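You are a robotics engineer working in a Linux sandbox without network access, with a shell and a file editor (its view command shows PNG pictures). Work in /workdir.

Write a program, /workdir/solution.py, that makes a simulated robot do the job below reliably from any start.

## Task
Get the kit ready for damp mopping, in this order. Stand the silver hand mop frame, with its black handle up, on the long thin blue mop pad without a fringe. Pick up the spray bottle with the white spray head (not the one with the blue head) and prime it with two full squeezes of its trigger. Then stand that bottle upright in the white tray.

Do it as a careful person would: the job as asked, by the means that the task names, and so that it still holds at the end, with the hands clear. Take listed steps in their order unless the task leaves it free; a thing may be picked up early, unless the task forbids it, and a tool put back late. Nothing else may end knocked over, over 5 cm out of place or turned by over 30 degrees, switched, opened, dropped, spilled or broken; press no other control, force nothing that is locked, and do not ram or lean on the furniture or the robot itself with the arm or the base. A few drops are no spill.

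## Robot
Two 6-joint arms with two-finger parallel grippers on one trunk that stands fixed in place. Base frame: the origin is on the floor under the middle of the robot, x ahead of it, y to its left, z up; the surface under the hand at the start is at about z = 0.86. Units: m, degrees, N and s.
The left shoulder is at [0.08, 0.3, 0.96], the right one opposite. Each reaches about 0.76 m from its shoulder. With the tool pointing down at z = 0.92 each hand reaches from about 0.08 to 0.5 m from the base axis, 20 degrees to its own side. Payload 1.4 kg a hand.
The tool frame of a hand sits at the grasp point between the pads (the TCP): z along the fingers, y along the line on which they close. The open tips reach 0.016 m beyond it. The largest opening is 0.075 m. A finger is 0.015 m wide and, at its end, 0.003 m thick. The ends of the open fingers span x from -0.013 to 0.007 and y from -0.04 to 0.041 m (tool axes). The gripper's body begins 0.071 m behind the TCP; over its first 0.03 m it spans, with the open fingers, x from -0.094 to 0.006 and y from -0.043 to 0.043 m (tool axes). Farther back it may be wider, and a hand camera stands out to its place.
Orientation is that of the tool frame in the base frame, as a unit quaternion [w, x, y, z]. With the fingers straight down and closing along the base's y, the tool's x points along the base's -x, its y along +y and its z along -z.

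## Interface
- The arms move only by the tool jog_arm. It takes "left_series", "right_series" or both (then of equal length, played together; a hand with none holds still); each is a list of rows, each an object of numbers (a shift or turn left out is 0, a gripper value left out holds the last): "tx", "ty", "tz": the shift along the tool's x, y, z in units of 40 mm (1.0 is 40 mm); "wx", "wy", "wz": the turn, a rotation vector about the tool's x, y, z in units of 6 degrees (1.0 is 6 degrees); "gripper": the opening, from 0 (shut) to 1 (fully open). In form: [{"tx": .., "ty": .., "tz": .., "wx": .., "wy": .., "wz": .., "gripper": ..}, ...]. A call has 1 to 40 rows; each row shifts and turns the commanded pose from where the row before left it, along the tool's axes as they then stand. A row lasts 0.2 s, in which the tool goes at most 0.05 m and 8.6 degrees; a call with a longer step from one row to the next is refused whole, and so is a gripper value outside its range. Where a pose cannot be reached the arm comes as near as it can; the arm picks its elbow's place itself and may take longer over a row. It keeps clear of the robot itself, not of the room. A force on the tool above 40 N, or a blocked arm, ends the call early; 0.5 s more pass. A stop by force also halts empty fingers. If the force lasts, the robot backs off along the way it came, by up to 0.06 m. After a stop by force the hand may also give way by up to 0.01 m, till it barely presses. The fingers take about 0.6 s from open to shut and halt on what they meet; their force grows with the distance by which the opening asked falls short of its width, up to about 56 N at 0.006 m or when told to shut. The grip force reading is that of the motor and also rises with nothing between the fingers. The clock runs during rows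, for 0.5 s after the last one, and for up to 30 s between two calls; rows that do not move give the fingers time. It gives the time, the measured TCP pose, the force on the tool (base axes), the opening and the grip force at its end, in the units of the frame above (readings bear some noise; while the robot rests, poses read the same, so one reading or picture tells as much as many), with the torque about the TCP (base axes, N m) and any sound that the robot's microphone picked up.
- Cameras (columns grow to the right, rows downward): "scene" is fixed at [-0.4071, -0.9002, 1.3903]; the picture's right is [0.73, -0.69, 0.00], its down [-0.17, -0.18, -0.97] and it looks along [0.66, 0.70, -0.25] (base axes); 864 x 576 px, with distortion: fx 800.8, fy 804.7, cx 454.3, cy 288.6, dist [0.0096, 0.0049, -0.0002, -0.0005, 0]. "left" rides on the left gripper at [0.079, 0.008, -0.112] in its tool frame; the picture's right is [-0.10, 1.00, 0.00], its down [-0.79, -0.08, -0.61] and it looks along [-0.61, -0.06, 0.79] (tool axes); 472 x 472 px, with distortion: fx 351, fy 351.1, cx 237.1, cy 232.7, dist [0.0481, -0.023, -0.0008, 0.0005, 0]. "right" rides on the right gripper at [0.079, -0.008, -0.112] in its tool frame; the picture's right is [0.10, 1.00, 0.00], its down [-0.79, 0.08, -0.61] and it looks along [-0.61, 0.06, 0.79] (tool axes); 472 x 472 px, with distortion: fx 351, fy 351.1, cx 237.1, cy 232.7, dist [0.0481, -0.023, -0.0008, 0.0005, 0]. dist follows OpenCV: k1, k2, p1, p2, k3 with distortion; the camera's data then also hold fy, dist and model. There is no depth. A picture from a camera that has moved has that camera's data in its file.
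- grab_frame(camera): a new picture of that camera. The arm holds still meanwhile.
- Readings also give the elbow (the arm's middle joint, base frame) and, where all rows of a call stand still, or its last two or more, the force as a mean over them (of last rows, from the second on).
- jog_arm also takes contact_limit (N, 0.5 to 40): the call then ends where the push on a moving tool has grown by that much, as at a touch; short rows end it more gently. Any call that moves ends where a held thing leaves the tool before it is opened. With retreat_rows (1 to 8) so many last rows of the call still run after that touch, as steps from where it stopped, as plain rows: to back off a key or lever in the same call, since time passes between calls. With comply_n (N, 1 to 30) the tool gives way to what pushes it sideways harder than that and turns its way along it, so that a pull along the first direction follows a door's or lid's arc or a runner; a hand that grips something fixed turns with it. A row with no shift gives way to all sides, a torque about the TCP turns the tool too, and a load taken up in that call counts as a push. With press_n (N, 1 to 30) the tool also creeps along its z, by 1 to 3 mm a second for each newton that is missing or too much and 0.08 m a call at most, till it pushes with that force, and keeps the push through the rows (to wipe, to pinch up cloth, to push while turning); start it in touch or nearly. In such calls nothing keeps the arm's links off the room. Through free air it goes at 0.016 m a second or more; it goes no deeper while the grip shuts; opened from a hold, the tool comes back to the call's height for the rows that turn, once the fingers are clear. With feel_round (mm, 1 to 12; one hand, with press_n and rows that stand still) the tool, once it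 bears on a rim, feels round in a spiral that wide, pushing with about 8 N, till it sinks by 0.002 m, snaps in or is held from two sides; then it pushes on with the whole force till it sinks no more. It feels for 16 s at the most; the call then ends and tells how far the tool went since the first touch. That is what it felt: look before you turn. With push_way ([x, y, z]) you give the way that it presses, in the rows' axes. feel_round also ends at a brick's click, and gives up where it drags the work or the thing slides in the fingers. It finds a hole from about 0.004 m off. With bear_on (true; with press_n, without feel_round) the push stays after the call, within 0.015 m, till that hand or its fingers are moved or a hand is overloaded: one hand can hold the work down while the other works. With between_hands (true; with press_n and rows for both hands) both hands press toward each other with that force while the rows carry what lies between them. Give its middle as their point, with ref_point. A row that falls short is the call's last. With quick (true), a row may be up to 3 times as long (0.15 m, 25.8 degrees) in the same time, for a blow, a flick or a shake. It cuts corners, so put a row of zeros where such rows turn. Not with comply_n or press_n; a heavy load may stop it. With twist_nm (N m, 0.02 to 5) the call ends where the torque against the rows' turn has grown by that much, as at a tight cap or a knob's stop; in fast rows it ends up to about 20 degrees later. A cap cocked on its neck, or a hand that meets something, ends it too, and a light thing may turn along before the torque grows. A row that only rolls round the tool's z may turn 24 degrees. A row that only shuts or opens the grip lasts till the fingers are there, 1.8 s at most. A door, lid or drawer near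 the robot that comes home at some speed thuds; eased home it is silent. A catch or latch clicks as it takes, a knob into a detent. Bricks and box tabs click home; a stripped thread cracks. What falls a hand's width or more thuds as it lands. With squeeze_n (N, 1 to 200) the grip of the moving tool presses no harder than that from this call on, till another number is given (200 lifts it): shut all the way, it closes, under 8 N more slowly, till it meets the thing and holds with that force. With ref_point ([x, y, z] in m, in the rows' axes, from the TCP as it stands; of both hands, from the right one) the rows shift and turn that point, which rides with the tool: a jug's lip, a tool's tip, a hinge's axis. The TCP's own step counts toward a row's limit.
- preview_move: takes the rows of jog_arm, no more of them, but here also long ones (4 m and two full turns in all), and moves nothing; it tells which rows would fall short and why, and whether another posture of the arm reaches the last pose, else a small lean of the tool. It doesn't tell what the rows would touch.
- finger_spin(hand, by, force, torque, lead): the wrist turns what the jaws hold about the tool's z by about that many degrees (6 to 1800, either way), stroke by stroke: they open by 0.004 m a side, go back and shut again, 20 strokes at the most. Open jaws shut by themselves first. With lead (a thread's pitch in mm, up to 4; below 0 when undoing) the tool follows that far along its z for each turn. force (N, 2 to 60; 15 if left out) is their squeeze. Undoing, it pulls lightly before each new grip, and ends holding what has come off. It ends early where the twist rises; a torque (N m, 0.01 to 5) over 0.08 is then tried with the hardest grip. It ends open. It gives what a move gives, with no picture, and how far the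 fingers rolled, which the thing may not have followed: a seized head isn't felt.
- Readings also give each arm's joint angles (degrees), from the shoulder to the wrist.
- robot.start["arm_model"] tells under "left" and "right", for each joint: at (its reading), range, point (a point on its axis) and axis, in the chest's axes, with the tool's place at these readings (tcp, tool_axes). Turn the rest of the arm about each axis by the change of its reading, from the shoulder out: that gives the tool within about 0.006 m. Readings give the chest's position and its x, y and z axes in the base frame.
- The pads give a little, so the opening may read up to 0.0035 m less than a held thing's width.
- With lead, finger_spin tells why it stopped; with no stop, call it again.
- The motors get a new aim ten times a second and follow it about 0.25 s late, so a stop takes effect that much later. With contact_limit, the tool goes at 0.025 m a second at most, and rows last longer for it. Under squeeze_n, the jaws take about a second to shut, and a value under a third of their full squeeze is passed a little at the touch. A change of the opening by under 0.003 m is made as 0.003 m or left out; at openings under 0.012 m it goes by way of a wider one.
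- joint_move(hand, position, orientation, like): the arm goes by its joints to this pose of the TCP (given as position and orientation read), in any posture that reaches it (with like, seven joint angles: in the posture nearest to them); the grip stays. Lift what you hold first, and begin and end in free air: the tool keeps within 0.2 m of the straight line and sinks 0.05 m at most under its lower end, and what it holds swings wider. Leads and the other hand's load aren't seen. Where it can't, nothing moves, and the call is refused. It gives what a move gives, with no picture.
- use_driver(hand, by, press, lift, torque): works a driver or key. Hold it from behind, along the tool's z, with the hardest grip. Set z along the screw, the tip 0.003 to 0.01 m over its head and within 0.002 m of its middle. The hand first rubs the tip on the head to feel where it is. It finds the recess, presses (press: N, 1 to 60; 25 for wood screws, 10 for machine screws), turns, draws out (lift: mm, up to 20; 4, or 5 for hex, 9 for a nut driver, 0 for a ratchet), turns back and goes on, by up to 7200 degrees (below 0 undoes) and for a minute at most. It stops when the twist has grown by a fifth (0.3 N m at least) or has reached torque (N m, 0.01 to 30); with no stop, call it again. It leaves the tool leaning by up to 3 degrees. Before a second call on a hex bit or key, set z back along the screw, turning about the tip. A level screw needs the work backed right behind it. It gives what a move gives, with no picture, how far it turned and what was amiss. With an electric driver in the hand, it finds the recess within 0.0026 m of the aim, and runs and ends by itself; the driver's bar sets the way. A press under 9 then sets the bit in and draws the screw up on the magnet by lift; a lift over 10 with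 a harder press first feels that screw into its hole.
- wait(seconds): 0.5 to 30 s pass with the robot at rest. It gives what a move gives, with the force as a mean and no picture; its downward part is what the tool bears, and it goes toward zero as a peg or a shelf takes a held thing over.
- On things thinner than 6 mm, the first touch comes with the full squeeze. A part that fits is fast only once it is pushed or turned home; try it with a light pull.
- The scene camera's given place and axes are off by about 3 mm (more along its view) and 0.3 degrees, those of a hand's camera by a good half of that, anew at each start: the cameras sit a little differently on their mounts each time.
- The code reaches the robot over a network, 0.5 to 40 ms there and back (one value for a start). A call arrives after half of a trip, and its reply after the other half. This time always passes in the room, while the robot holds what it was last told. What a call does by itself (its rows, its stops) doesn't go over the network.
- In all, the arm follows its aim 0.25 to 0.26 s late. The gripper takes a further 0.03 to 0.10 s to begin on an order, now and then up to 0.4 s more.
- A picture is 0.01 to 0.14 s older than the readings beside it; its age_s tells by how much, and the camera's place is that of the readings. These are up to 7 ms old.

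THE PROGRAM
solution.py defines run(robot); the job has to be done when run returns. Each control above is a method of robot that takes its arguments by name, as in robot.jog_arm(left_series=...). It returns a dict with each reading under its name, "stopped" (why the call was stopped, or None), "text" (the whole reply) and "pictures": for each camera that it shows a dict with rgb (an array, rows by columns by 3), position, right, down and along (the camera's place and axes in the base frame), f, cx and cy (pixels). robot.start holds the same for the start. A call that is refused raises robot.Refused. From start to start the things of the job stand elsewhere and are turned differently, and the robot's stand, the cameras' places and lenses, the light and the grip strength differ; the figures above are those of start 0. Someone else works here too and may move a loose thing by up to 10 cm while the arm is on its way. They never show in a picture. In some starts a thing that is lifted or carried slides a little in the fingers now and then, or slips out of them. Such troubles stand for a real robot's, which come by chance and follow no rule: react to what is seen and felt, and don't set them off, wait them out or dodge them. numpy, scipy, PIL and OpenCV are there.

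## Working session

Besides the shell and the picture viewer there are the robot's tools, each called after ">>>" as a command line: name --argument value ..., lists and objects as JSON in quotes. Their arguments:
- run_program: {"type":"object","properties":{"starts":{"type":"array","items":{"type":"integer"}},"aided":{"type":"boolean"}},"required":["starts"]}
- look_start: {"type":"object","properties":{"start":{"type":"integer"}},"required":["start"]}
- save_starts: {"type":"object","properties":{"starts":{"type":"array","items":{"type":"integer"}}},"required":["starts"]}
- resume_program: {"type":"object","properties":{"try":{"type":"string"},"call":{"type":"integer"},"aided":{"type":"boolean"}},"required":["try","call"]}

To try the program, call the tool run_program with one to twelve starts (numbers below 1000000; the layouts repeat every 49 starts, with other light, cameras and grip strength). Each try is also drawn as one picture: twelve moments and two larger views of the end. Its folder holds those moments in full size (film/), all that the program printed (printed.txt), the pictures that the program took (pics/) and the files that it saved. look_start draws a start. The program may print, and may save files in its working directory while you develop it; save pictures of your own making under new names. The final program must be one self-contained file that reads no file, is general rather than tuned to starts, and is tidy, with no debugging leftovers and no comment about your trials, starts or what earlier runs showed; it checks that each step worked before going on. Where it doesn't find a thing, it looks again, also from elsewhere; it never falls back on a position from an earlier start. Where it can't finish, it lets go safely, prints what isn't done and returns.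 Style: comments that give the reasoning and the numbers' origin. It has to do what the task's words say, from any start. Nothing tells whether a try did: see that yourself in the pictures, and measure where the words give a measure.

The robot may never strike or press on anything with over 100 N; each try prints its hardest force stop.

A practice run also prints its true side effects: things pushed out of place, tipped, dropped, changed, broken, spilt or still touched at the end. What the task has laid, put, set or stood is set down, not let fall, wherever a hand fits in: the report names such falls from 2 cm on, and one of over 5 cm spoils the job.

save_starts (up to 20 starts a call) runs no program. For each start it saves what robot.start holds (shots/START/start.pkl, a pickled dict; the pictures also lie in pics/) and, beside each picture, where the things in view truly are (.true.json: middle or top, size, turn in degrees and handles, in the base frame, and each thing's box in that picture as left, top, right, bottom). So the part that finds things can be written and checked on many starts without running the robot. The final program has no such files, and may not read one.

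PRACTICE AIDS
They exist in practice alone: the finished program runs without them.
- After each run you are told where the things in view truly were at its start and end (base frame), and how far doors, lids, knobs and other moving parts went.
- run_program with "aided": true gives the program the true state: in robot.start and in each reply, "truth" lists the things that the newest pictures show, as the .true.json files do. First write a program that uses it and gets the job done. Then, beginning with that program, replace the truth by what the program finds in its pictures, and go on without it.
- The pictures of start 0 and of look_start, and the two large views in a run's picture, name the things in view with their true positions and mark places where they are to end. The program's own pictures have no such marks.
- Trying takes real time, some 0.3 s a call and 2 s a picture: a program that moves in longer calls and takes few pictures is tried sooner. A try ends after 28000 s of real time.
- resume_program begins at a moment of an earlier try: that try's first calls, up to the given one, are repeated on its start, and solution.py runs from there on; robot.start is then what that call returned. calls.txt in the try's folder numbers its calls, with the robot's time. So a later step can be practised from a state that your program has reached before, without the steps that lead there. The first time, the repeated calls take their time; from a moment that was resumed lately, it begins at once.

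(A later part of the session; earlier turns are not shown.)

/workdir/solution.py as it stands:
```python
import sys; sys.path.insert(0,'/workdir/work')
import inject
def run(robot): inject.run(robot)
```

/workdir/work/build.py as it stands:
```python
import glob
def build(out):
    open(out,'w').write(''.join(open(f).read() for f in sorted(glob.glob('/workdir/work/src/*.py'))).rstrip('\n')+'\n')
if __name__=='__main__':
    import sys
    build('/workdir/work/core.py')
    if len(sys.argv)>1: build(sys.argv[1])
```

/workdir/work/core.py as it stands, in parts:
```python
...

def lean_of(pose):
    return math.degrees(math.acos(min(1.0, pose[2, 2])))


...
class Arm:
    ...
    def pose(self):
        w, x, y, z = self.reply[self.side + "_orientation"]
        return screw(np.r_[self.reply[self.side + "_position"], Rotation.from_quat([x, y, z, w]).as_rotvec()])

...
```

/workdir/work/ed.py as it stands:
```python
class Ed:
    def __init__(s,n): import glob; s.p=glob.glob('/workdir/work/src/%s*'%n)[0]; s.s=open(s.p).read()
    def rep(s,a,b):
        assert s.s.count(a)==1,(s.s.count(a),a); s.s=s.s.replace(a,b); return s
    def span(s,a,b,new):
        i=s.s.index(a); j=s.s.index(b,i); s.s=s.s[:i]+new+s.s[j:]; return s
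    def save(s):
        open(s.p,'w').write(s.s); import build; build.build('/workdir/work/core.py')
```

```bash
cd /workdir && cat work/src/30_vision* work/src/40_plans*
```

```text
# ---------------------------------------------------------------------------
# Seeing: a thing's pose is the one at which its outline lies best on the picture's edges.
# ---------------------------------------------------------------------------

BINS = 12  # edge directions told apart in half a turn


class View:
    """A picture, with its camera and with the distances to its edges."""

    def __init__(self, picture, tool=None, gap=0.0):
        self.picture = picture
        self.eye = np.array(picture["position"])
        self.axes = np.array([picture["right"], picture["down"], picture["along"]])
        self.shade = np.log(cv2.GaussianBlur(picture["rgb"].astype(np.float32), (0, 0), 1.0) + 20)
        self.sight = np.zeros(self.shade.shape[:2], np.float32)  # how far each pixel sees
        self.sight[2:-2, 2:-2] = np.inf
        self.maps = {}
        # How far the camera may be from its given place (m, degrees; as the robot's description has it),
        # and about which point it may be turned.
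        if tool is None:
            self.pivot, slack = shift(*self.eye), (0.003, 0.3)
        else:
            self.pivot, slack = shift(*tool[:3, 3]), (0.007, 2.5)
            self.cover(gripper(gap), tool, 6)  # the camera's mount may be off by that much
        self.slack = np.repeat([slack[0], math.radians(slack[1])], 3)

    def pixels(self, points):
        """Column and row of points in the base frame; far outside for those behind the lens."""
        camera = self.picture
        x, y, z = np.moveaxis((points - self.eye) @ self.axes.T, -1, 0)
        z = np.maximum(z, 1e-3)
        x, y = (x / z).clip(-9, 9), (y / z).clip(-9, 9)
        k1, k2, p1, p2, k3 = camera["dist"]
        square = np.minimum(x * x + y * y, 1.5)
        gain = 1 + square * (k1 + square * (k2 + square * k3))
        return np.stack([camera["f"] * (x * gain + 2 * p1 * x * y + p2 * (square + 2 * x * x)) + camera["cx"],
                         camera["fy"] * (y * gain + 2 * p2 * x * y + p1 * (square + 2 * y * y)) + camera["cy"]], -1)

    def cells(self, points):
        """The rows and columns at which points show; those outside the picture fall on its border."""
        height, width = self.sight.shape
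        column, row = np.moveaxis(np.rint(self.pixels(points)).clip(0, [width - 1, height - 1]).astype(int), -1, 0)
        return row, column

    def depths(self, points):
        """How far points lie before the lens; those behind it are out of any sight."""
        depths = (points - self.eye) @ self.axes[2]
        return np.where(depths > 0, depths, np.inf)

    def shows(self, points):
        return self.depths(points) < self.sight[self.cells(points)]

    def levelled(self, pose):
        """A standing thing's pose without the tilt that the camera's error lends to it."""
        return self.pivot @ screw(np.r_[0, 0, 0, np.cross(pose[:3, 2], (0, 0, 1))]) @ between(self.pivot, pose)

    def obstruct(self, corners, radius):
        """Take note of a thick line through the corners, which hides what lies behind it."""
        balls = np.concatenate([np.linspace(a, b, 12) for a, b in zip(corners, corners[1:])])
        for pixel, depth in zip(self.pixels(balls).astype(int).tolist(), self.depths(balls)):
            if radius < depth < np.inf:
                disc = np.zeros(self.sight.shape, np.uint8)
                cv2.circle(disc, pixel, int(self.picture["f"] * radius / depth), 1, -1)
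                np.minimum(self.sight, depth, out=self.sight, where=disc > 0)

    def cover(self, shape, pose, margin):
        """Take a shape and a margin of pixels out of the picture, so that its edges pass for no other's."""
        for part in shape:
            hull = cv2.convexHull(self.pixels(place(pose, part.corners)).astype(np.int32))
            cv2.fillConvexPoly(self.sight, hull, 0)
            cv2.polylines(self.sight, [hull], True, 0, 2 * margin + 1)

    def slopes(self, tone):
        """The picture's gradient for a tone, scaled so that 1 is just an edge.

        Logarithms and their differences make the light's strength and cast drop out. The clipping keeps the
        step from the pale counter to the colour, and drops the pattern within the colour.
        """
        red, green, blue = np.moveaxis(self.shade, -1, 0)
        light = (red + green + blue) / 3
        if tone == "any":
            layers = [light, cv2.GaussianBlur(blue - red, (0, 0), 0.8)]
        else:
            layers = [{"dark": -light, "blue": (blue - red).clip(0, 0.3),
                       "yellow": (np.minimum(red, green + 0.25) - blue).clip(0.5, 1.1)}[tone]]
        slopes = np.array([[cv2.Sobel(layer, cv2.CV_32F, *way) / 8 for way in ((1, 0), (0, 1))] for layer in layers])
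        if tone != "any":
            return slopes[0] / 0.045
        sizes = np.hypot(slopes[:, 0], slopes[:, 1])
        grain = np.maximum(3.5 * np.median(sizes, axis=(1, 2)), 0.006)[:, None, None]
        return np.where(sizes[0] / grain[0] > sizes[1] / grain[1], slopes[0] / grain[0], slopes[1] / grain[1])

    def distances(self, tone):
        """For each edge direction, the distance from every pixel to the nearest such edge.

        Where edges crowd, as in a fringe, any outline would fit, so distances there are stretched.
        """
        if tone not in self.maps:
            dx, dy = self.slopes(tone)
            edges = cv2.Canny(*((100 * d).clip(-3e4, 3e4).astype(np.int16) for d in (dx, dy)), 80, 140, L2gradient=True)
            count = BINS if tone == "any" else 2 * BINS  # a tone has an inside and an outside
            way = np.arctan2(dy, dx) * BINS / np.pi
            maps = []
            for k in range(count):
                near = np.abs((way - k + count / 2) % count - count / 2) < 1.1
                plain = np.minimum(cv2.distanceTransform(np.uint8(~(near & (edges > 0))), cv2.DIST_L2, 5), 200)
                stretch = np.maximum(6 / cv2.blur(plain + 0.1, (31, 31)), 1)
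                maps.append((plain + 0.5) * stretch - 0.5)
            self.maps[tone] = np.array(maps)
        return self.maps[tone]


class Outline:
    """The points of a shape's outline that a view shows when the shape is near this pose."""

    def __init__(self, view, shape, pose):
        self.view = view
        eye = place(np.linalg.inv(pose), view.eye)
        rims = [part.rim(eye) for part in shape]
        points, ways = (np.concatenate(both) for both in zip(*rims))
        owner = np.repeat(np.arange(len(shape)), [len(rim[0]) for rim in rims])
        shown = np.ones(len(points), bool)
        for k, part in enumerate(shape):
            shown &= (owner == k) | ~part.hides(eye, points)
        self.points, ways, owner = points[shown], ways[shown], owner[shown]
        way = view.pixels(place(pose, self.points + 0.01 * ways)) - view.pixels(place(pose, self.points))
        self.inward = np.rint(np.arctan2(way[:, 0], -way[:, 1]) * BINS / np.pi).astype(int)
        self.tones = np.array([shape[k].tone for k in owner])

    def gaps(self, poses):
        """For each pose and point: the pixels to a fitting edge, and whether the point is in sight."""
        view = self.view
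        points = self.points @ poses[:, :3, :3].transpose(0, 2, 1) + poses[:, None, :3, 3]
        row, column = view.cells(points)
        gaps = np.zeros(row.shape, np.float32)
        for tone in set(self.tones):
            maps, own = view.distances(tone), self.tones == tone
            gaps[:, own] = maps[self.inward[own] % len(maps), row[:, own], column[:, own]]
        return gaps, view.depths(points) < view.sight[row, column]

    def match(self, poses, blur, needed=0.0):
        """The share of the points in sight that lie on edges.

        Few points in sight count for less, and those short of the needed share count as off the edges.
        """
        gaps, seen = self.gaps(poses)
        tested = np.maximum(seen.sum(1), needed * len(self.points))
        return (seen / (1 + (gaps / blur) ** 2)).sum(1) / (tested + 0.15 * len(self.points) + 1)


def screws(steps):
    poses = np.tile(np.eye(4), (len(steps), 1, 1))
    poses[:, :3, 3] = steps[:, :3]
    poses[:, :3, :3] = Rotation.from_rotvec(steps[:, 3:]).as_matrix()
    return poses


class Search:
    """The search for a shape round a guess.

    A sample has nine numbers: the thing's shift in x and y, its turn about its own upright
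    axis, and the six of the camera's error, the latter in units of their expected size. The doubt
    is the part of that error which the guess does not hold already; needed is passed on to Outline.match.
    """

    def __init__(self, view, shape, guess, doubt=1.0, needed=0.0):
        self.view, self.shape, self.guess, self.needed = view, shape, guess, needed
        self.slack = doubt * view.slack
        self.random = np.random.default_rng(0)

    def poses(self, samples):
        view = self.view
        things = self.guess @ screws(np.outer(np.radians(samples[:, 2]), [0, 0, 0, 0, 0, 1]))
        things[:, :2, 3] += samples[:, :2]
        return view.pivot @ screws(samples[:, 3:] * self.slack) @ np.linalg.inv(view.pivot) @ things

    def rank(self, middle, samples, blur):
        """The samples and their worth, best first. A large camera error costs a little."""
        outline = Outline(self.view, self.shape, self.poses(middle[None])[0])
        worth = outline.match(self.poses(samples), blur, self.needed) - 0.005 * (samples[:, 3:] ** 2).sum(1)
        order = np.argsort(-worth)
        return samples[order], worth[order]

    def climb(self, mean, cover, blurs):
        """Sample ever more closely round the best samples; gives their worth, mean and covariance."""
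        for blur in blurs:
            samples, worth = self.rank(mean, self.random.multivariate_normal(mean, cover, 300), blur)
            cover = 0.3 * cover + 0.7 * (samples[:30] - mean).T @ (samples[:30] - mean) / 30
            mean = samples[:30].mean(0)
        return worth[:30].mean(), mean, cover

    def best(self, stray, swivel):
        """The best pose within the stray (m, in x and y) and the swivel (degrees), and its match."""
        # An outline's points hold for some 10 degrees of view, so the range is cut into such cells.
        span = np.r_[np.broadcast_to(stray, 2), swivel]
        distance = np.linalg.norm(self.guess[:3, 3] - self.view.eye)
        counts = np.ceil(span / [0.07 * distance, 0.07 * distance, 10]).clip(1).astype(int)
        half = span / counts
        found = []
        for cell in np.ndindex(*counts):
            middle = np.r_[half * (2 * np.array(cell) + 1) - span, np.zeros(6)]
            if self.view.shows(place(self.poses(middle[None])[0], sketch(self.shape))).any():
                count = max(250, 3000 // counts.prod())
                offsets = np.c_[self.random.uniform(-half, half, (count, 3)), self.random.normal(size=(count, 6))]
                samples, worth = self.rank(middle, middle + offsets, 8)
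                found += zip(worth[:count // 250], samples)
        if not found:
            return self.guess, 0.0
        # The ten best are climbed roughly and three of these finely, with the blur (pixels) shrinking.
        cover = np.diag(np.r_[half / 3, np.full(6, 0.7)] ** 2)
        rough = [self.climb(sample, cover, (7, 6, 5, 4, 3.5)) for _, sample in sorted(found, key=lambda f: -f[0])[:10]]
        fine = [self.climb(mean, 2 * cover, np.geomspace(3.5, 1.5, 12))
                for _, mean, cover in sorted(rough, key=lambda f: -f[0])[:3]]
        pose = self.poses(max(fine, key=lambda f: f[0])[1][None])
        return pose[0], Outline(self.view, self.shape, pose[0]).match(pose, 1.5, self.needed)[0]


def sketch(shape):
    """A few dozen points that mark the room a shape takes."""
    corners = np.concatenate([part.corners for part in shape])
    return corners[::len(corners) // 40]


def has_white_head(view, bottle):
    """The other bottle's head is blue; in a white one blue and red stay close in any light."""
    red, _, blue = view.shade[view.cells(place(bottle, [(x, 0, 0.264) for x in (-0.02, 0, 0.02)]))].T
    return np.median(blue - red) < 0.25


# ---------------------------------------------------------------------------
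# Where to grip and where to carry. A grip is the tool's pose as seen from the thing.
# Plans are weighed in degrees of joint leeway; the other terms settle near ties
# in favour of short ways, small turns and the middle of the tray.
# ---------------------------------------------------------------------------

HANDLE, COLLAR, HEAD = 0.074, 0.2215, 0.264  # heights of the places that are gripped
HANDLE_WIDTH, COLLAR_WIDTH, HEAD_WIDTH = 0.022, 0.0335, 0.024  # what the fingers span there
WEIGHT = {"frame": 4.7, "bottle": 7.7}  # N, as the wrists read them
PAD_TOP, TRAY_FLOOR = 0.012, 0.004
HALF_SIZE = {"pad": (0.225, 0.073), "tray": (0.186, 0.121), "frame": (0.22, 0.043)}
BOTTLE_RADIUS = 0.0435
LOW_LIFT, OVER_RIM = 0.045, 0.095  # the tray's rim is 0.07 high, and a loaded arm may be 0.015 lower than meant
LONGEST_LEAD = 0.066  # an arm that rests much farther below its command passes for blocked

# The trigger's front and the collar's back are 0.062 apart, and 0.048 when it is squeezed home.
# The right hand comes from the side and shuts on both, so the squeeze does not push the bottle.
# It points 10 degrees up, which keeps the broad roots of its fingers 0.008 m below the left hand's.
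PINCH = shift(0.015, 0, 0.22) @ aimed(90, -10) @ back(0.006)


def handle_grip(pitch):
    """Across the frame's handle bar, slanting down from the robot's side."""
    return shift(z=HANDLE) @ aimed(-90, pitch, -90) @ back(-0.004)


def collar_grip(slant):
    """Level on the bottle's collar, from behind it and by the slant to one side."""
    return shift(z=COLLAR) @ aimed(-slant, 0) @ back(0.005)


def head_grip(pitch):
    """On the spray head from behind and above, which leaves collar and trigger to the other hand."""
    return shift(z=HEAD) @ aimed(0, pitch)


def short_of(tool, distance):
    """The pose that far before a grip.

    Fingers that close sideways never come from above: the camera under them would lose the bottle's neck.
    """
    pose = tool @ back(distance)
    if abs(tool[2, 1]) < 0.5:
        pose[2, 3] = min(pose[2, 3], tool[2, 3])
    return pose


def ease(side, tool, standoff):
    """The leeway of a grip with its ways in and out and a lift; more than 12 degrees is no better."""
    return min(12, leeway(side, tool, short_of(tool, standoff), tool @ back(standoff), shift(z=0.04) @ tool))


def overload(tool):
    """By how many millimetres the left arm would sag too far with the bottle."""
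    return 1000 * max(0, apart(tool, against_sag("left", tool, WEIGHT["bottle"]))[0] - LONGEST_LEAD)


def clear_way(things, start, end):
    """Whether the bottle's foot keeps 0.03 m off the pad and the tray, or at least as far as it is."""
    spots = start[:3, 3] + np.linspace(0, 1, 5)[:, None] * (end - start)[:3, 3]
    for name in ("pad", "tray"):
        beyond = np.abs(place(np.linalg.inv(things[name]), spots)[:, :2]) - HALF_SIZE[name]
        room = np.linalg.norm(beyond.clip(0), axis=1) - BOTTLE_RADIUS
        if room[-1] < 0.03 or room.min() < min(0.03, room[0] - 0.002):
            return False
    return True


def plan_handle(frame, pad):
    """The steepest grip with which the right hand reaches both the frame and the pad."""
    def worth(pitch):
        return min(9, *(ease("right", pose @ handle_grip(pitch), 0.1) for pose in (frame, pad))) + pitch / 100
    return handle_grip(max(range(15, 51, 5), key=worth))


def plan_hold(bottle):
    """The left hand's best grip on the head, after its leeway. Flat grips crowd the right hand and count for less."""
    room, pitch = max((ease("left", bottle @ head_grip(pitch), 0.08) - (25 - pitch) / 3, pitch)
                      for pitch in (15, 20, 25))
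    return room, head_grip(pitch)


def plan_turn(bottle, things, nearest, sides):
    """The hand, grip and new stand with which the bottle is turned for the left hand to hold.

    Where one turn cannot do that, the plan brings the nozzle as near to straight ahead as it can.
    """
    # Up to 50 degrees of slant the fingers miss the trigger; from the front it passes between them.
    picks = [(side, collar_grip(slant), 0.1 * min(abs(slant), 60), ease(side, bottle @ collar_grip(slant), 0.09))
             for side in sides for slant in (*range(-50, 51, 5), 180)]
    picks = [pick for pick in picks if pick[3] > 3]
    x, y = bottle[:2, 3]
    grid = itertools.product(np.arange(max(x, nearest), nearest - 0.001, -0.02), y + 0.02 * np.arange(-6, 9))
    spots = [spot for spot in grid if clear_way(things, bottle, standing(*spot, 0))]
    stands = [standing(*spot, heading) for spot in spots for heading in (-90, -60, -40, *range(-25, 26, 5), 40, 60, 90)]
    merits = [max(plan_hold(stand)[0], -10) - 0.05 * abs(heading_of(stand)) - 15 * apart(stand, bottle)[0]
              for stand in stands]
    best, plan = -math.inf, None
    for k in np.argsort(merits)[::-1]:
        if merits[k] + 6 < best:  # the grip adds 6 at most
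            break
        for side, grip, cost, room in picks:
            room = min(room, ease(side, stands[k] @ grip, 0.07))
            if room > 3 and merits[k] + room / 2 - cost > best:
                best, plan = merits[k] + room / 2 - cost, (side, grip, stands[k])
    if plan is None:
        raise Trouble("no hand can turn the bottle where it stands")
    return plan


def plan_priming(bottle, things, grip):
    """Where to hold the bottle so that both hands are at ease: low, where the counter is free."""
    def worth(pose):
        low = pose[2, 3] < COUNTER + OVER_RIM / 2
        if low and not clear_way(things, bottle, pose):
            return -math.inf
        pinch = pose @ PINCH
        before = pinch @ back(0.09)
        room = min(12, leeway("left", pose @ grip), leeway("right", pinch, before, drawn_in("right", before)))
        return room + 4 * low - overload(pose @ grip) - 10 * apart(pose, bottle)[0]
    return max((standing(x, y, heading, COUNTER + lift) for x in (0.42, 0.44, 0.47) for y in np.arange(-0.1, 0.19, 0.02)
                for heading in range(-25, 1, 5) for lift in (LOW_LIFT, OVER_RIM)), key=worth)


def plan_stand(tray, grip):
    """The bottle's stand in the tray: near the middle, and easy for the loaded left arm."""
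    def worth(stand):
        high = shift(z=OVER_RIM) @ stand @ grip
        along, across = between(tray, stand)[:2, 3]
        return (min(ease("left", stand @ grip, 0.08), leeway("left", high)) - overload(high)
                - 20 * abs(along) - 100 * abs(across) - 0.02 * abs(heading_of(stand) + 10))
    return max((standing(*place(tray, (along, across, 0))[:2], heading, COUNTER + TRAY_FLOOR)
                for along in (-0.08, -0.04, 0, 0.04, 0.08) for across in (-0.02, 0, 0.02)
                for heading in range(-45, 46, 15)), key=worth)
```

```bash
cd /workdir && cat work/src/50_job*; cat work/devrun.py; cat work/rep.py
```

```text
# ---------------------------------------------------------------------------
# The job. Each round looks first and then does what is still missing.
# ---------------------------------------------------------------------------

SHAPES = {"frame": FRAME, "pad": PAD, "bottle": BOTTLE, "tray": TRAY}
GRIPPED_AT = {"frame": HANDLE, "pad": 0, "bottle": COLLAR, "tray": 0}
FOUND, CLEAR = 0.36, 0.44  # a thing in sight matches by 0.4 to 0.7, an outline on other things by 0.2 to 0.4
MOSTLY = 0.65  # the share of an outline that has to be in sight, since a scrap of it fits many things
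ROUNDS = 12  # looks and tries at one step before it is given up

# At rest the arms are out of the scene camera's way. The lookouts show the counter to a hand's camera.
REST = {"left": shift(0.22, 0.42, 1.07) @ aimed(30, 60), "right": shift(0.22, -0.42, 1.07) @ aimed(-30, 60)}
LOOKOUTS = {
    "ahead right": ("right", shift(0.22, -0.3, 1.12) @ aimed(0, 52)),
    "across right": ("right", shift(0.24, -0.2, 1.14) @ aimed(35, 55)),
    "far across right": ("right", shift(0.25, -0.1, 1.14) @ aimed(55, 50)),
    "ahead left": ("left", shift(0.22, 0.32, 1.12) @ aimed(8, 50)),
    "across left": ("left", shift(0.24, 0.2, 1.14) @ aimed(-35, 55)),
}
BEST_SEEN_FROM = {
    "frame": ("ahead right", "across right", "across left"),
    "pad": ("ahead right", "across right", "across left"),
    "bottle": ("across right", "across left", "far across right", "ahead left"),
    "tray": ("ahead left", "far across right"),
}
# Where on the counter each thing can be served: the middle and half the size of its hand's reach.
RIGHT_REACH, LEFT_REACH = (standing(0.55, -0.3, 90), (0.25, 0.35)), (standing(0.5, 0.3, 90), (0.22, 0.32))
REACH = {"frame": RIGHT_REACH, "pad": RIGHT_REACH, "bottle": (standing(0.55, 0, 90), (0.22, 0.55)), "tray": LEFT_REACH}

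Hold = collections.namedtuple("Hold", "name grip home")  # home is the tool's pose where the thing stood


class Job:
    def __init__(self, robot):
        self.robot = robot
        self.arms = {side: Arm(robot, side) for side in ("left", "right")}
        self.things = {}  # where each thing was last seen
        self.held = {}  # the Hold of each hand that has something
        self.lifted = set()  # things that were taken and not yet set down by hand
        self.nearest = None  # from this x on the counter is known to be there
        # How far the frame's ends may be off the pad's. The pad is 0.03 wider on each side; to be
        # sure of an end, the limit grows toward that with each setting down.
        self.allowed = 0.012
        self.squeezes = 0
        self.misses = dict.fromkeys(SHAPES, 0)  # how often a hand did not find a thing where it was seen

    # Looking

    def view(self, camera):
        picture = self.robot.grab_frame(camera=camera)["pictures"][camera]
        arm = self.arms.get(camera)
        return View(picture, arm.pose, arm.gap) if arm else View(picture)

    def survey(self, camera, name):
        """A picture in which to look for a thing, with the parts marked that the arms and other things hide."""
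        view = self.view(camera)
        bottle = self.things.get("bottle")
        for side, arm in self.arms.items():
            if side != camera:
                view.obstruct(arm.skeleton(), 0.05)
            if side in self.held and self.held[side].name == "bottle":
                bottle = arm.pose @ np.linalg.inv(self.held[side].grip)
        if bottle is not None and name != "bottle":
            view.obstruct(place(bottle, [(0, 0, 0.03), (0, 0, 0.16)]), BOTTLE_RADIUS + 0.008)
        if name == "pad":
            view.cover(FRAME, shift(z=PAD_TOP / 2) @ self.things["frame"], 5)
        return view

    def views(self, name):
        """Pictures that may show a thing: the scene camera's, and a free hand's from the lookouts.

        After two misses a hand looks first, in case the scene camera has misled.
        """
        lookouts = [LOOKOUTS[key] for key in BEST_SEEN_FROM[name] if LOOKOUTS[key][0] not in self.held]
        lookouts.insert(1 if self.misses[name] % 3 == 2 else 0, "scene")
        for lookout in lookouts + ["scene"]:
            if lookout == "scene":
                yield self.survey("scene", name)
            else:
                side, pose = lookout
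                self.arms[side].move(pose, 1.0, swing=True)
                view = self.survey(side, name)
                self.arms[side].move(REST[side], swing=True)
                yield view

    def spot(self, view, name):
        """The thing's pose in a view, looked for near where it was and then anywhere within reach.

        A faint sighting counts only where the one before bears it out, to within a lookout's error of 0.035.
        Otherwise it is noted for the next view, and the answer is None.
        """
        shape, known = SHAPES[name], self.things.get(name)
        areas = [] if known is None else [(known, 0.12, 40, 0.0)]  # someone may have moved it by 0.1
        faint, least = None, FOUND
        for middle, stray, swivel, needed in areas + [(*REACH[name], 90, MOSTLY)]:
            if name == "bottle":  # it is round: first its place, then its heading
                pose, _ = Search(view, shape, middle, needed=needed).best(stray, 10)
                middle, stray, swivel = upright(pose, COLLAR), 0.025, 180
            pose, match = Search(view, shape, middle, needed=needed).best(stray, swivel)
            if name == "bottle" and not has_white_head(view, pose):
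                continue
            if known is not None and match > FOUND and np.linalg.norm((view.levelled(pose) - known)[:2, 3]) < 0.035:
                return pose
            match = Outline(view, shape, pose).match(pose[None], 1.5, MOSTLY)[0]
            if match > CLEAR:
                return pose
            if match > least:
                faint, least = pose, match
        if faint is not None:
            self.note(name, view.levelled(faint))
        return None

    def note(self, name, pose):
        pose = upright(pose, GRIPPED_AT[name])
        if name != "bottle" and heading_of(pose) < 0:  # these look the same from both ends
            pose = pose @ turn("z", 180)
        self.things[name] = pose
        return pose

    def find(self, name):
        for view in self.views(name):
            pose = self.spot(view, name)
            if pose is not None:
                return self.note(name, view.levelled(pose))
        raise Trouble(f"the {name} is not to be seen")

    def follow(self, arm, name, guess, afresh=False):
        """The thing's pose as the hand's camera has it, with the hand's own error in it.

        The hand's pose is read some degrees off, so only this tells where the fingers must go.
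        From one look to the next that error changes little.
        """
        view = self.view(arm.side)
        for side, hold in self.held.items():
            if side != arm.side:
                view.cover(gripper(self.arms[side].gap), guess @ hold.grip, 4)
        pose, match = guess, 0
        searches = [(0.5, 0.005, 4), (1.3, 0.05, 20), (2.5, 0.05, 20)]  # ever wider: doubt, stray, swivel
        for doubt, stray, swivel in searches[1:] if afresh else searches:
            if match < CLEAR:
                other, better = Search(view, SHAPES[name], guess, doubt).best(stray, swivel)
                if better > match + 0.06 * (match > FOUND):  # a wider search fits a little better by chance
                    pose, match = other, better
        if afresh and name == "bottle" and not self.held:  # from afar its head may have been hidden
            other, better = Search(view, BOTTLE, pose, 0.3).best(0.005, 180)
            if better > match + 0.04:
                pose, match = other, better
        if match < FOUND:
            self.misses[name] += 1
            raise Trouble(f"the {name} is not where it was")
        return pose

    # Taking and setting down

    def sight(self, arm, name, thing, grip, opening):
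        """Swing to 0.17 short of the grip, clear of the thing even if it was moved by 0.1, and look from there."""
        arm.move(drawn_in(arm.side, thing @ short_of(grip, 0.09)), opening, swing=True)
        return self.follow(arm, name, thing, afresh=True)

    def steer(self, arm, name, thing, grip, within, standoff=0.0):
        """Bring the tool by eye to the standoff before the grip; gives the thing's pose as last seen."""
        grip = short_of(grip, standoff)
        first = thing @ grip
        for _ in range(5):
            arm.move(thing @ grip, step=0.02)
            arm.settle(within / 2)
            thing = self.follow(arm, name, thing)
            if apart(first, thing @ grip)[0] > 0.01 + within + standoff / 4:  # from afar it is seen less exactly
                raise Trouble(f"the {name} has moved, or the hand pushes it")
            miss = between(thing @ grip, arm.pose)[:3, 3]
            if np.linalg.norm(miss * (1, 1, 0.5)) < within:  # the depth matters less
                return thing
        raise Trouble(f"the {arm.side} hand does not get into line with the {name}")

    def close_in(self, arm, name, thing, grip, within):
        """Go to the grip in three stages, so that the fingers are in line before they pass the thing."""
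        for standoff, allowed in ((0.085, 0.015), (0.04, within + 0.001), (0, within)):
            thing = self.steer(arm, name, thing, grip, allowed, standoff)
        return thing

    def take(self, arm, name, thing, grip, width):
        """Grip a thing in sight. Gives the lean that the hand's error lends to it as it stands."""
        thing = self.close_in(arm, name, thing, grip, 0.004)
        arm.fingers(0.0)
        if not width - 0.005 < arm.gap < width + 0.003:  # the pads give by up to 0.0035
            raise Trouble(f"the fingers have not got the {name} right")
        self.held[arm.side] = Hold(name, grip, arm.goal)
        self.lifted.add(name)
        return between(upright(thing, GRIPPED_AT[name]), thing)

    def grip_now(self, arm, name, grip):
        """How the thing sits in the fingers, where it may have slid."""
        seen, match = Search(self.view(arm.side), SHAPES[name], arm.pose @ np.linalg.inv(grip), 0.8).best(0.01, 5)
        return between(seen, arm.pose) if match > FOUND else grip

    def carry(self, arm, tool):
        """Take a held thing to the tool's pose. It rises to that height as early on the way as the arm can."""
        rise = tool[2, 3] - arm.goal[2, 3]
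        arm.plan(shift(z=np.clip(rise, 0, LOW_LIFT)) @ arm.goal, load=WEIGHT[self.held[arm.side].name], step=0.02)
        way = unscrew(between(arm.goal, tool))
        for part in np.linspace(0, 1, 11) if rise > LOW_LIFT + 0.01 else ():
            corner = arm.goal @ screw(part * way)
            corner[2, 3] = tool[2, 3]
            if leeway(arm.side, corner) > 2:
                arm.plan(corner, step=0.02)
                break
        arm.plan(tool, step=0.02).play()

    def put_down(self, arm, tool):
        """Lower a held thing and ease off the arm's lift, so that it sinks until the thing is borne."""
        arm.plan(shift(z=-0.002) @ tool, step=0.012).plan(load=0, step=0.02).play()
        if arm.pose[2, 3] > tool[2, 3] + 0.025:  # more than the arm's own error, less than the tray's rim
            raise Trouble("something is in the way below")
        arm.move(arm.pose, trim=np.zeros(3))  # no strain is left to flick the thing when the fingers open
        arm.fingers(0.85)
        name, grip, _ = self.held.pop(arm.side)
        self.lifted.discard(name)
        self.note(name, arm.pose @ np.linalg.inv(grip))
        arm.move(arm.goal @ back(0.08), step=0.015)

    def rest(self, arm):
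        arm.plan(drawn_in(arm.side, arm.goal)).plan(REST[arm.side], swing=True).play()

    def rise(self):
        """From the start, low among the things, straight up and then to rest."""
        for side, arm in self.arms.items():
            x, y, z = arm.pose[:3, 3]
            if z < COUNTER + 0.1:
                outward = math.degrees(math.atan2(y - BASE[side][1], x - BASE[side][0]))
                arm.plan(shift(z=0.03) @ arm.pose).plan(shift(x, y, COUNTER + 0.16) @ aimed(outward, 65))
            arm.move(REST[side], swing=True)
        return True

    def withdraw(self, arm):
        """Open the hand and back out the way it points, as far as the arm can."""
        arm.plan(load=0).fingers(1.0)
        if arm.goal[0, 3] > 0.3:  # nearer than that, the hand is short of the counter
            for distance in (0.08, 0.05, 0.02):
                if leeway(arm.side, arm.goal @ back(distance)) > 0:
                    arm.move(arm.goal @ back(distance), step=0.015)
                    break
            if leeway(arm.side, drawn_in(arm.side, arm.goal)) > 0:
                arm.plan(drawn_in(arm.side, arm.goal))
        arm.move(REST[arm.side], swing=True)

    def still_holds(self, arm):
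        arm.reply = self.robot.wait(seconds=0.5)
        if arm.gap < NARROWEST:
            self.held.pop(arm.side, None)
        return arm.side in self.held

    def put_back(self, arm, carry):
        """Set a held thing down where it stood, or failing that straight below."""
        name, _, home = self.held[arm.side]
        if carry and apart(arm.pose, home)[0] > 0.02:
            high = shift(z=max(0.04, arm.pose[2, 3] - home[2, 3])) @ home
            self.carry(arm, high if leeway(arm.side, high) > 0 else shift(z=0.04) @ home)
        self.put_down(arm, shift(z=home[2, 3] - arm.goal[2, 3]) @ arm.goal)

    def clear_hands(self):
        """Let go of what is still held, and bring both hands to rest, the empty one first."""
        for arm in sorted(self.arms.values(), key=lambda arm: arm.side in self.held):
            for attempt in range(4):
                try:
                    if self.still_holds(arm):
                        self.put_back(arm, carry=attempt < 2)
                    self.withdraw(arm)
                    break
                except (Trouble, self.robot.Refused) as trouble:
                    print(f"While clearing the {arm.side} hand: {trouble}")

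    # The frame

    def frame_and_pad(self):
        """The pad's pose as seen from the frame; if they are together, from one picture, whose error drops out."""
        for view in self.views("frame"):
            frame = self.spot(view, "frame")
            if frame is not None:
                break
        else:
            raise Trouble("the frame is not to be seen")
        self.note("frame", view.levelled(frame))
        frame = frame @ turn("z", 180 * (heading_of(frame) < 0))
        view.cover(FRAME, frame, 3)
        pad, match = Search(view, PAD, frame @ shift(z=-PAD_TOP), 0.2).best(0.05, 15)
        if match > FOUND and np.linalg.norm((pad - frame)[:2, 3]) < 0.06:
            self.note("pad", view.levelled(pad))
            return between(upright(frame, 0), upright(pad, 0))
        return between(self.things["frame"], self.find("pad"))

    def seat_frame(self):
        """True if the frame stands on the pad; if not, it is put there."""
        offset = self.frame_and_pad()
        ends = place(np.linalg.inv(offset), [(end * HALF_SIZE["frame"][0], 0, 0) for end in (-1, 1)])
        if max(abs(ends[:, 0].mean()), *np.abs(ends[:, 1])) < self.allowed and "frame" not in self.lifted:
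            self.allowed = 0.04  # from now on only a real shift is a reason to take it again
            return True
        arm, frame, pad = self.arms["right"], self.things["frame"], self.things["pad"]
        if self.nearest is None:
            self.nearest = frame[0, 3]  # the frame stands on the counter, so a bottle can stand as near
        bottle = self.find("bottle")
        grip = plan_handle(frame, pad)
        frame = self.sight(arm, "frame", frame, grip, 1.0)
        lean = self.take(arm, "frame", frame, grip, HANDLE_WIDTH)
        frame = upright(arm.goal @ np.linalg.inv(lean @ grip), HANDLE)
        if np.linalg.norm(offset[:2, 3]) < 0.06:  # a short way is better known than the pad's place
            goal = frame @ offset
            goal = goal @ turn("z", 180 * (heading_of(goal) < 0))
        else:
            goal = shift(z=PAD_TOP) @ pad
        self.carry_frame(arm, lean @ grip, frame, goal, bottle)
        if self.pad_has_moved(arm, goal):
            frame, goal = goal, shift(z=PAD_TOP) @ self.things["pad"]
            self.carry_frame(arm, lean @ grip, frame, goal, bottle)
        tool = goal @ lean @ self.grip_now(arm, "frame", grip)
        arm.move(shift(z=0.025) @ tool, step=0.015)
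        arm.settle(0.004)
        self.put_down(arm, tool)
        self.allowed = min(self.allowed + 0.004, 0.028)
        self.rest(arm)
        return False

    def pad_has_moved(self, arm, goal):
        """Look at the pad once more, past the frame that hangs over the goal. So half hidden, it shows to 0.035."""
        view, pad = self.view("scene"), self.things["pad"]
        view.cover(FRAME, Search(view, FRAME, shift(z=0.035) @ goal, 3).best(0.02, 5)[0], 4)
        view.cover(gripper(arm.gap), arm.pose, 8)
        seen, match = Search(view, PAD, pad).best(0.12, 30)
        moved = match > FOUND and apart(seen, pad)[0] > 0.035
        if moved:
            self.note("pad", seen)
        return moved

    def carry_frame(self, arm, grip, start, goal, bottle):
        """Carry the frame to over its goal, far enough to the right for its end to pass the bottle.

        It goes only 0.03 above the pad, so that it lands on its plate if it slips.
        """
        x, y, high = goal[:3, 3] + (0, 0, 0.03)
        if min(start[0, 3], x) - 0.1 < bottle[0, 3] < max(start[0, 3], x) + 0.1:
            y = min(y, bottle[1, 3] - HALF_SIZE["frame"][0] - BOTTLE_RADIUS - 0.045)
        arm.plan(standing(*start[:2, 3], heading_of(start), high) @ grip, load=WEIGHT["frame"], step=0.02)
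        for spot in ((start[0, 3], y), (x, y), goal[:2, 3]):
            arm.plan(standing(*spot, heading_of(goal), high) @ grip, step=0.02)
        arm.play()

    # The bottle

    def turn_bottle(self, bottle):
        """Turn the bottle by its collar so that the left hand can get behind its head."""
        nearest = np.clip(self.nearest or bottle[0, 3], 0.44, max(0.44, bottle[0, 3]))  # nearer, the arms are cramped
        side, grip, _ = plan_turn(bottle, self.things, nearest, ("right", "left"))
        arm = self.arms[side]
        seen = self.sight(arm, "bottle", bottle, grip, 0.8)
        _, grip, stand = plan_turn(self.note("bottle", seen), self.things, nearest, (side,))
        lean = self.take(arm, "bottle", seen, grip, COLLAR_WIDTH)
        tool = stand @ lean @ grip
        # One call for all of it: level and loaded, the wrist sags too far to pause on the way.
        arm.plan(shift(z=0.03) @ arm.goal, load=WEIGHT["bottle"], step=0.025).plan(shift(z=0.025) @ tool, step=0.025)
        self.put_down(arm, tool)
        seen = self.follow(arm, "bottle", stand @ lean, afresh=True)
        self.rest(arm)
        return self.note("bottle", seen)

    def pick_up_bottle(self, bottle):
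        """Get the bottle's head into the left hand; gives the grip, with the hand's error in it."""
        arm = self.arms["left"]
        for _ in range(4):
            room, grip = plan_hold(bottle)
            if room > 5:
                seen = self.sight(arm, "bottle", bottle, grip, 0.8)
                bottle = self.note("bottle", seen)
                room, grip = plan_hold(bottle)
                if room > 3:
                    return self.take(arm, "bottle", seen, grip, HEAD_WIDTH) @ grip
                arm.move(REST["left"], swing=True)
            bottle = self.turn_bottle(bottle)
        raise Trouble("the left hand cannot get behind the bottle")

    def prime(self, grip):
        """Hold the bottle up in the left hand, and work its trigger with the right one."""
        left, right = self.arms["left"], self.arms["right"]
        tool = plan_priming(self.things["bottle"], self.things, grip) @ grip
        self.carry(left, tool)
        for _ in range(4):
            try:
                bottle = self.sight(right, "bottle", left.pose @ np.linalg.inv(grip), PINCH, 1.0)
                bottle = self.close_in(right, "bottle", bottle, PINCH, 0.003)
                self.squeeze(right)
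                if self.squeezes < 2:
                    self.steer(right, "bottle", bottle, PINCH, 0.003)
                    self.squeeze(right)
            except Trouble as trouble:
                print(f"Priming: {trouble}")
            self.withdraw(right)
            if not self.still_holds(left):
                raise Trouble("the bottle has left the fingers")
            if self.squeezes >= 2:
                return
        raise Trouble("the trigger does not go home")

    def squeeze(self, arm):
        """One stroke. The collar's finger stays put as the trigger gives, so the hand follows by half the stroke."""
        pinch = arm.goal
        arm.plan(pinch @ shift(y=0.007)).fingers(0.0)
        full = "click" in arm.reply["text"] or 0.046 < arm.gap < 0.0495  # the trigger clicks home at a span of 0.048
        self.squeezes += full
        arm.plan(pinch).fingers(1.0)
        if not full:
            raise Trouble("that was no full squeeze")

    def stand_in_tray(self, grip):
        """Carry the bottle over the tray, see that the tray is still there, and set it down."""
        arm = self.arms["left"]
        tray = self.find("tray")
        for _ in range(3):
            tool = plan_stand(tray, grip) @ grip
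            self.carry(arm, shift(z=OVER_RIM) @ tool)
            before, tray = tray, self.find("tray")
            if np.linalg.norm((tray - before)[:2, 3]) < 0.03:  # the bottle has 0.06 to either side
                self.put_down(arm, tool)
                self.rest(arm)
                return
        raise Trouble("the tray does not stay in one place")

    def serve_bottle(self):
        """True if the bottle stands primed in the tray; if not, what is missing is done."""
        tray, bottle = self.find("tray"), self.find("bottle")
        # Only an upright bottle is found, and its middle is 0.04 inside or outside the tray's rim.
        inside = (np.abs(between(tray, bottle)[:2, 3]) < HALF_SIZE["tray"]).all()
        if inside and self.squeezes >= 2 and "bottle" not in self.lifted:
            return True
        grip = self.pick_up_bottle(bottle)
        if self.squeezes < 2:
            self.prime(grip)
        self.stand_in_tray(grip)
        return False

    def achieve(self, step):
        """Repeat a step until it finds its work done."""
        for _ in range(ROUNDS):
            try:
                if step():
                    return True
            except (Trouble, self.robot.Refused) as trouble:
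                print(f"Looking again, since {trouble}")
                self.clear_hands()
        return False


def run(robot):
    job = Job(robot)
    job.achieve(job.rise)
    if not job.achieve(job.seat_frame):
        print("Not done: the frame is not on the pad, and the bottle is neither primed nor in the tray.")
    elif not job.achieve(job.serve_bottle):
        print(f"Not done: the bottle does not stand in the tray; it has had {job.squeezes} of 2 squeezes.")
    elif not job.achieve(job.seat_frame):
        print("Not done: the frame is no longer on the pad.")
    else:
        print("Done: the frame stands on the pad, and the primed bottle in the tray.")
import sys; sys.path.insert(0,'/workdir/work')
import core, pickle, time, numpy as np, traceback
from probe1 import true_pose, NAMES
np.set_printoptions(precision=3,suppress=True,linewidth=200)
def run(robot,entry=None):
    f=open('dev.txt','w'); P=lambda *a: print(*a,file=f,flush=True)
    T={}; last={}; log=[]; st=dict(n=0,t=0,calls=0)
    SH={id(v):k for k,v in core.SHAPES.items()}
    def truth(x):
        st['n']+=1
        for t in x.get('truth') or []: T[t['name']]=dict(t,n=st['n'])
        for n in NAMES:
            if NAMES[n] in T:
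                Q=true_pose(T,n)
                if n not in last or core.apart(Q,last[n])[0]>.004 or core.apart(Q,last[n])[1]>3:
                    P('      TRUE',n,Q[:3,3],'hd %.0f lean %.0f'%(core.heading_of(Q),core.lean_of(Q))); last[n]=Q
    truth(robot.start)
    class R:
        Refused=robot.Refused; start=robot.start
        def __getattr__(s,k):
            def call(**kw):
                st['calls']+=1; x=getattr(robot,k)(**kw); st['t']=x.get('t',st['t'])
                ex=[l for l in x.get('text','').split('\n') if 'heard' in l or 'reach' in l]
                if x.get('stopped') or ex: P('    !',st['calls'],x.get('stopped'),[l[:130] for l in ex])
                if k=='grab_frame':
                    truth(x); j=st['job']
                    log.append(dict(cam=kw['camera'],tag=sys._getframe(2).f_code.co_name,pic=x['pictures'][kw['camera']],T=dict(T),L=j.arms['left'].pose,R=j.arms['right'].pose,gap=(j.arms['left'].gap,j.arms['right'].gap),fits=[]))
                return x
            return call
    ob=core.Search.best
    def best(s,stray,sw):
        Q,m=ob(s,stray,sw); n=SH[id(s.shape)]; e=log[-1]; e['fits'].append((n,Q,m,s.guess,stray,sw))
        h=core.GRIPPED_AT[n]; d=1000*(core.place(Q,(0,0,h))-core.place(s.guess,(0,0,h)))
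        P('    see',len(log)-1,e['cam'][0],n,'%.2f'%m,Q[:3,3] if np.ndim(stray) else d.round(1),'hd %.0f lean %.0f'%(core.heading_of(Q),core.lean_of(Q))); return Q,m
    core.Search.best=best
    def wrap(name):
        o=getattr(core.Job,name)
        def w(s,*a,**k):
            st['job']=s; arm=a[0] if a and isinstance(a[0],core.Arm) else None
            if not arm: P(name,'call',st['calls'],'t',st['t'])
            try: r=o(s,*a,**k)
            except Exception as e: P('  X',name,repr(e)); raise
            if arm: P('  ',name,arm.side[0],st['calls'],'miss',(1000*(arm.pose-arm.goal)[:3,3]).round(1),'%.1f'%core.apart(arm.pose,arm.goal)[1],'trim',(1000*arm.trim).round(0),'lead %.0f'%(1000*core.apart(arm.pose,arm.command)[0]),'gap',arm.gap)
            return r
        setattr(core.Job,name,w)
    for n in 'rise seat_frame serve_bottle turn_bottle pick_up_bottle prime stand_in_tray clear_hands steer take put_down rest squeeze carry_frame withdraw'.split(): wrap(n)
    of=core.Arm.fingers
    def fingers(s,o):
        of(s,o)
        if o==0: P('    shut',s.side[0],s.gap,s.reply[s.side+'_grip_force'])
    core.Arm.fingers=fingers
    t=time.process_time()
    try: (entry or core.run)(R())
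    except Exception: P(traceback.format_exc()); print('EXC')
    finally:
        P('end calls',st['calls'],'t',st['t'],'cpu %.0f'%(time.process_time()-t),'pics',len(log)); pickle.dump(log,open('log.pkl','wb'))
import sys,glob,re,pickle
sys.path.insert(0,'/workdir/work')
import numpy as np
for r in sorted(glob.glob('/workdir/runs/%s_start*'%sys.argv[1])):
    L=open(r+'/dev.txt').read().split('\n')
    sc={}; best={}
    for l in L:
        m=re.match(r'\s+see (\d+) (\w) (\w+) ([\d.]+)',l)
        if m: k=(m[1],m[2]+m[3][0]); best[k]=max(best.get(k,0),float(m[4]))
    for (i,k),v in best.items(): sc.setdefault(k,[]).append(v)
    ev=[l.strip()[:80] for l in L if (l.strip().startswith('!') and 'click' not in l) or l.strip().startswith('X') and l.split()[1] in('seat_frame','serve_bottle','steer','squeeze') and 'left the tool' not in l]
    print(r.split('start')[-1],' '.join(L[-2].split()[1:3]),'clicks',sum('click' in l for l in L),'takes',sum('shut' in l for l in L)-2,' '.join('%s %.2f'%(k,min(v)) for k,v in sc.items() if min(v)<.43))
    for e in ev: print('     ',e)
```

```bash
cd /workdir/work && python3 - <<'E'
from ed import Ed
Ed('10').rep('''def lean_of(pose):
    return math.degrees(math.acos(min(1.0, pose[2, 2])))


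''','').save()
E
head -12 probe1.py
python3 - <<'E'
s=open('/workdir/work/probe1.py').read()
if 'def lean_of' not in s:
    i=s.index('NAMES')
    i=s.rfind('\n',0,i)+1
    s=s[:i]+"import core, math\ndef lean_of(pose): return math.degrees(math.acos(min(1.0, pose[2, 2])))\ncore.lean_of=lean_of\n"+s[i:]
    open('/workdir/work/probe1.py','w').write(s)
E
cd /workdir && python3 work/build.py solution.py && python3 -c "
import sys; sys.path.insert(0,'work'); import devrun, core; print(core.lean_of)
import solution; print(solution.run)" && wc solution.py && grep -n "open(\|pickle\|start [0-9]\|trial" solution.py
```

```text
import sys; sys.path.insert(0,'/workdir/work')
from core import *
import pickle
np.set_printoptions(precision=3,suppress=True,linewidth=170)
NAMES={'frame':'hand mop frame','pad':'damp mop pad','bottle':'disinfectant spray bottle','tray':'soaking tray'}
def true_pose(T,name):
    t=T[NAMES[name]]; c=np.array(t['centre'])
    if name=='pad':
        k=np.array(t['own_corners']); e=[k[1]-k[0],k[2]-k[1]]; d=max(e,key=np.linalg.norm)
        return standing(*k.mean(0)[:2],np.degrees(np.arctan2(d[1],d[0]))%180)
    if name=='bottle':
        if 'trigger' not in T or T['trigger'].get('n',0)<t.get('n',0): return standing(c[0],c[1],t['yaw']+180,c[2]-.115)
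<function lean_of at 0x7fd76387f560>
<function run at 0x7fd763914180>
 1211  7721 59815 solution.py
```

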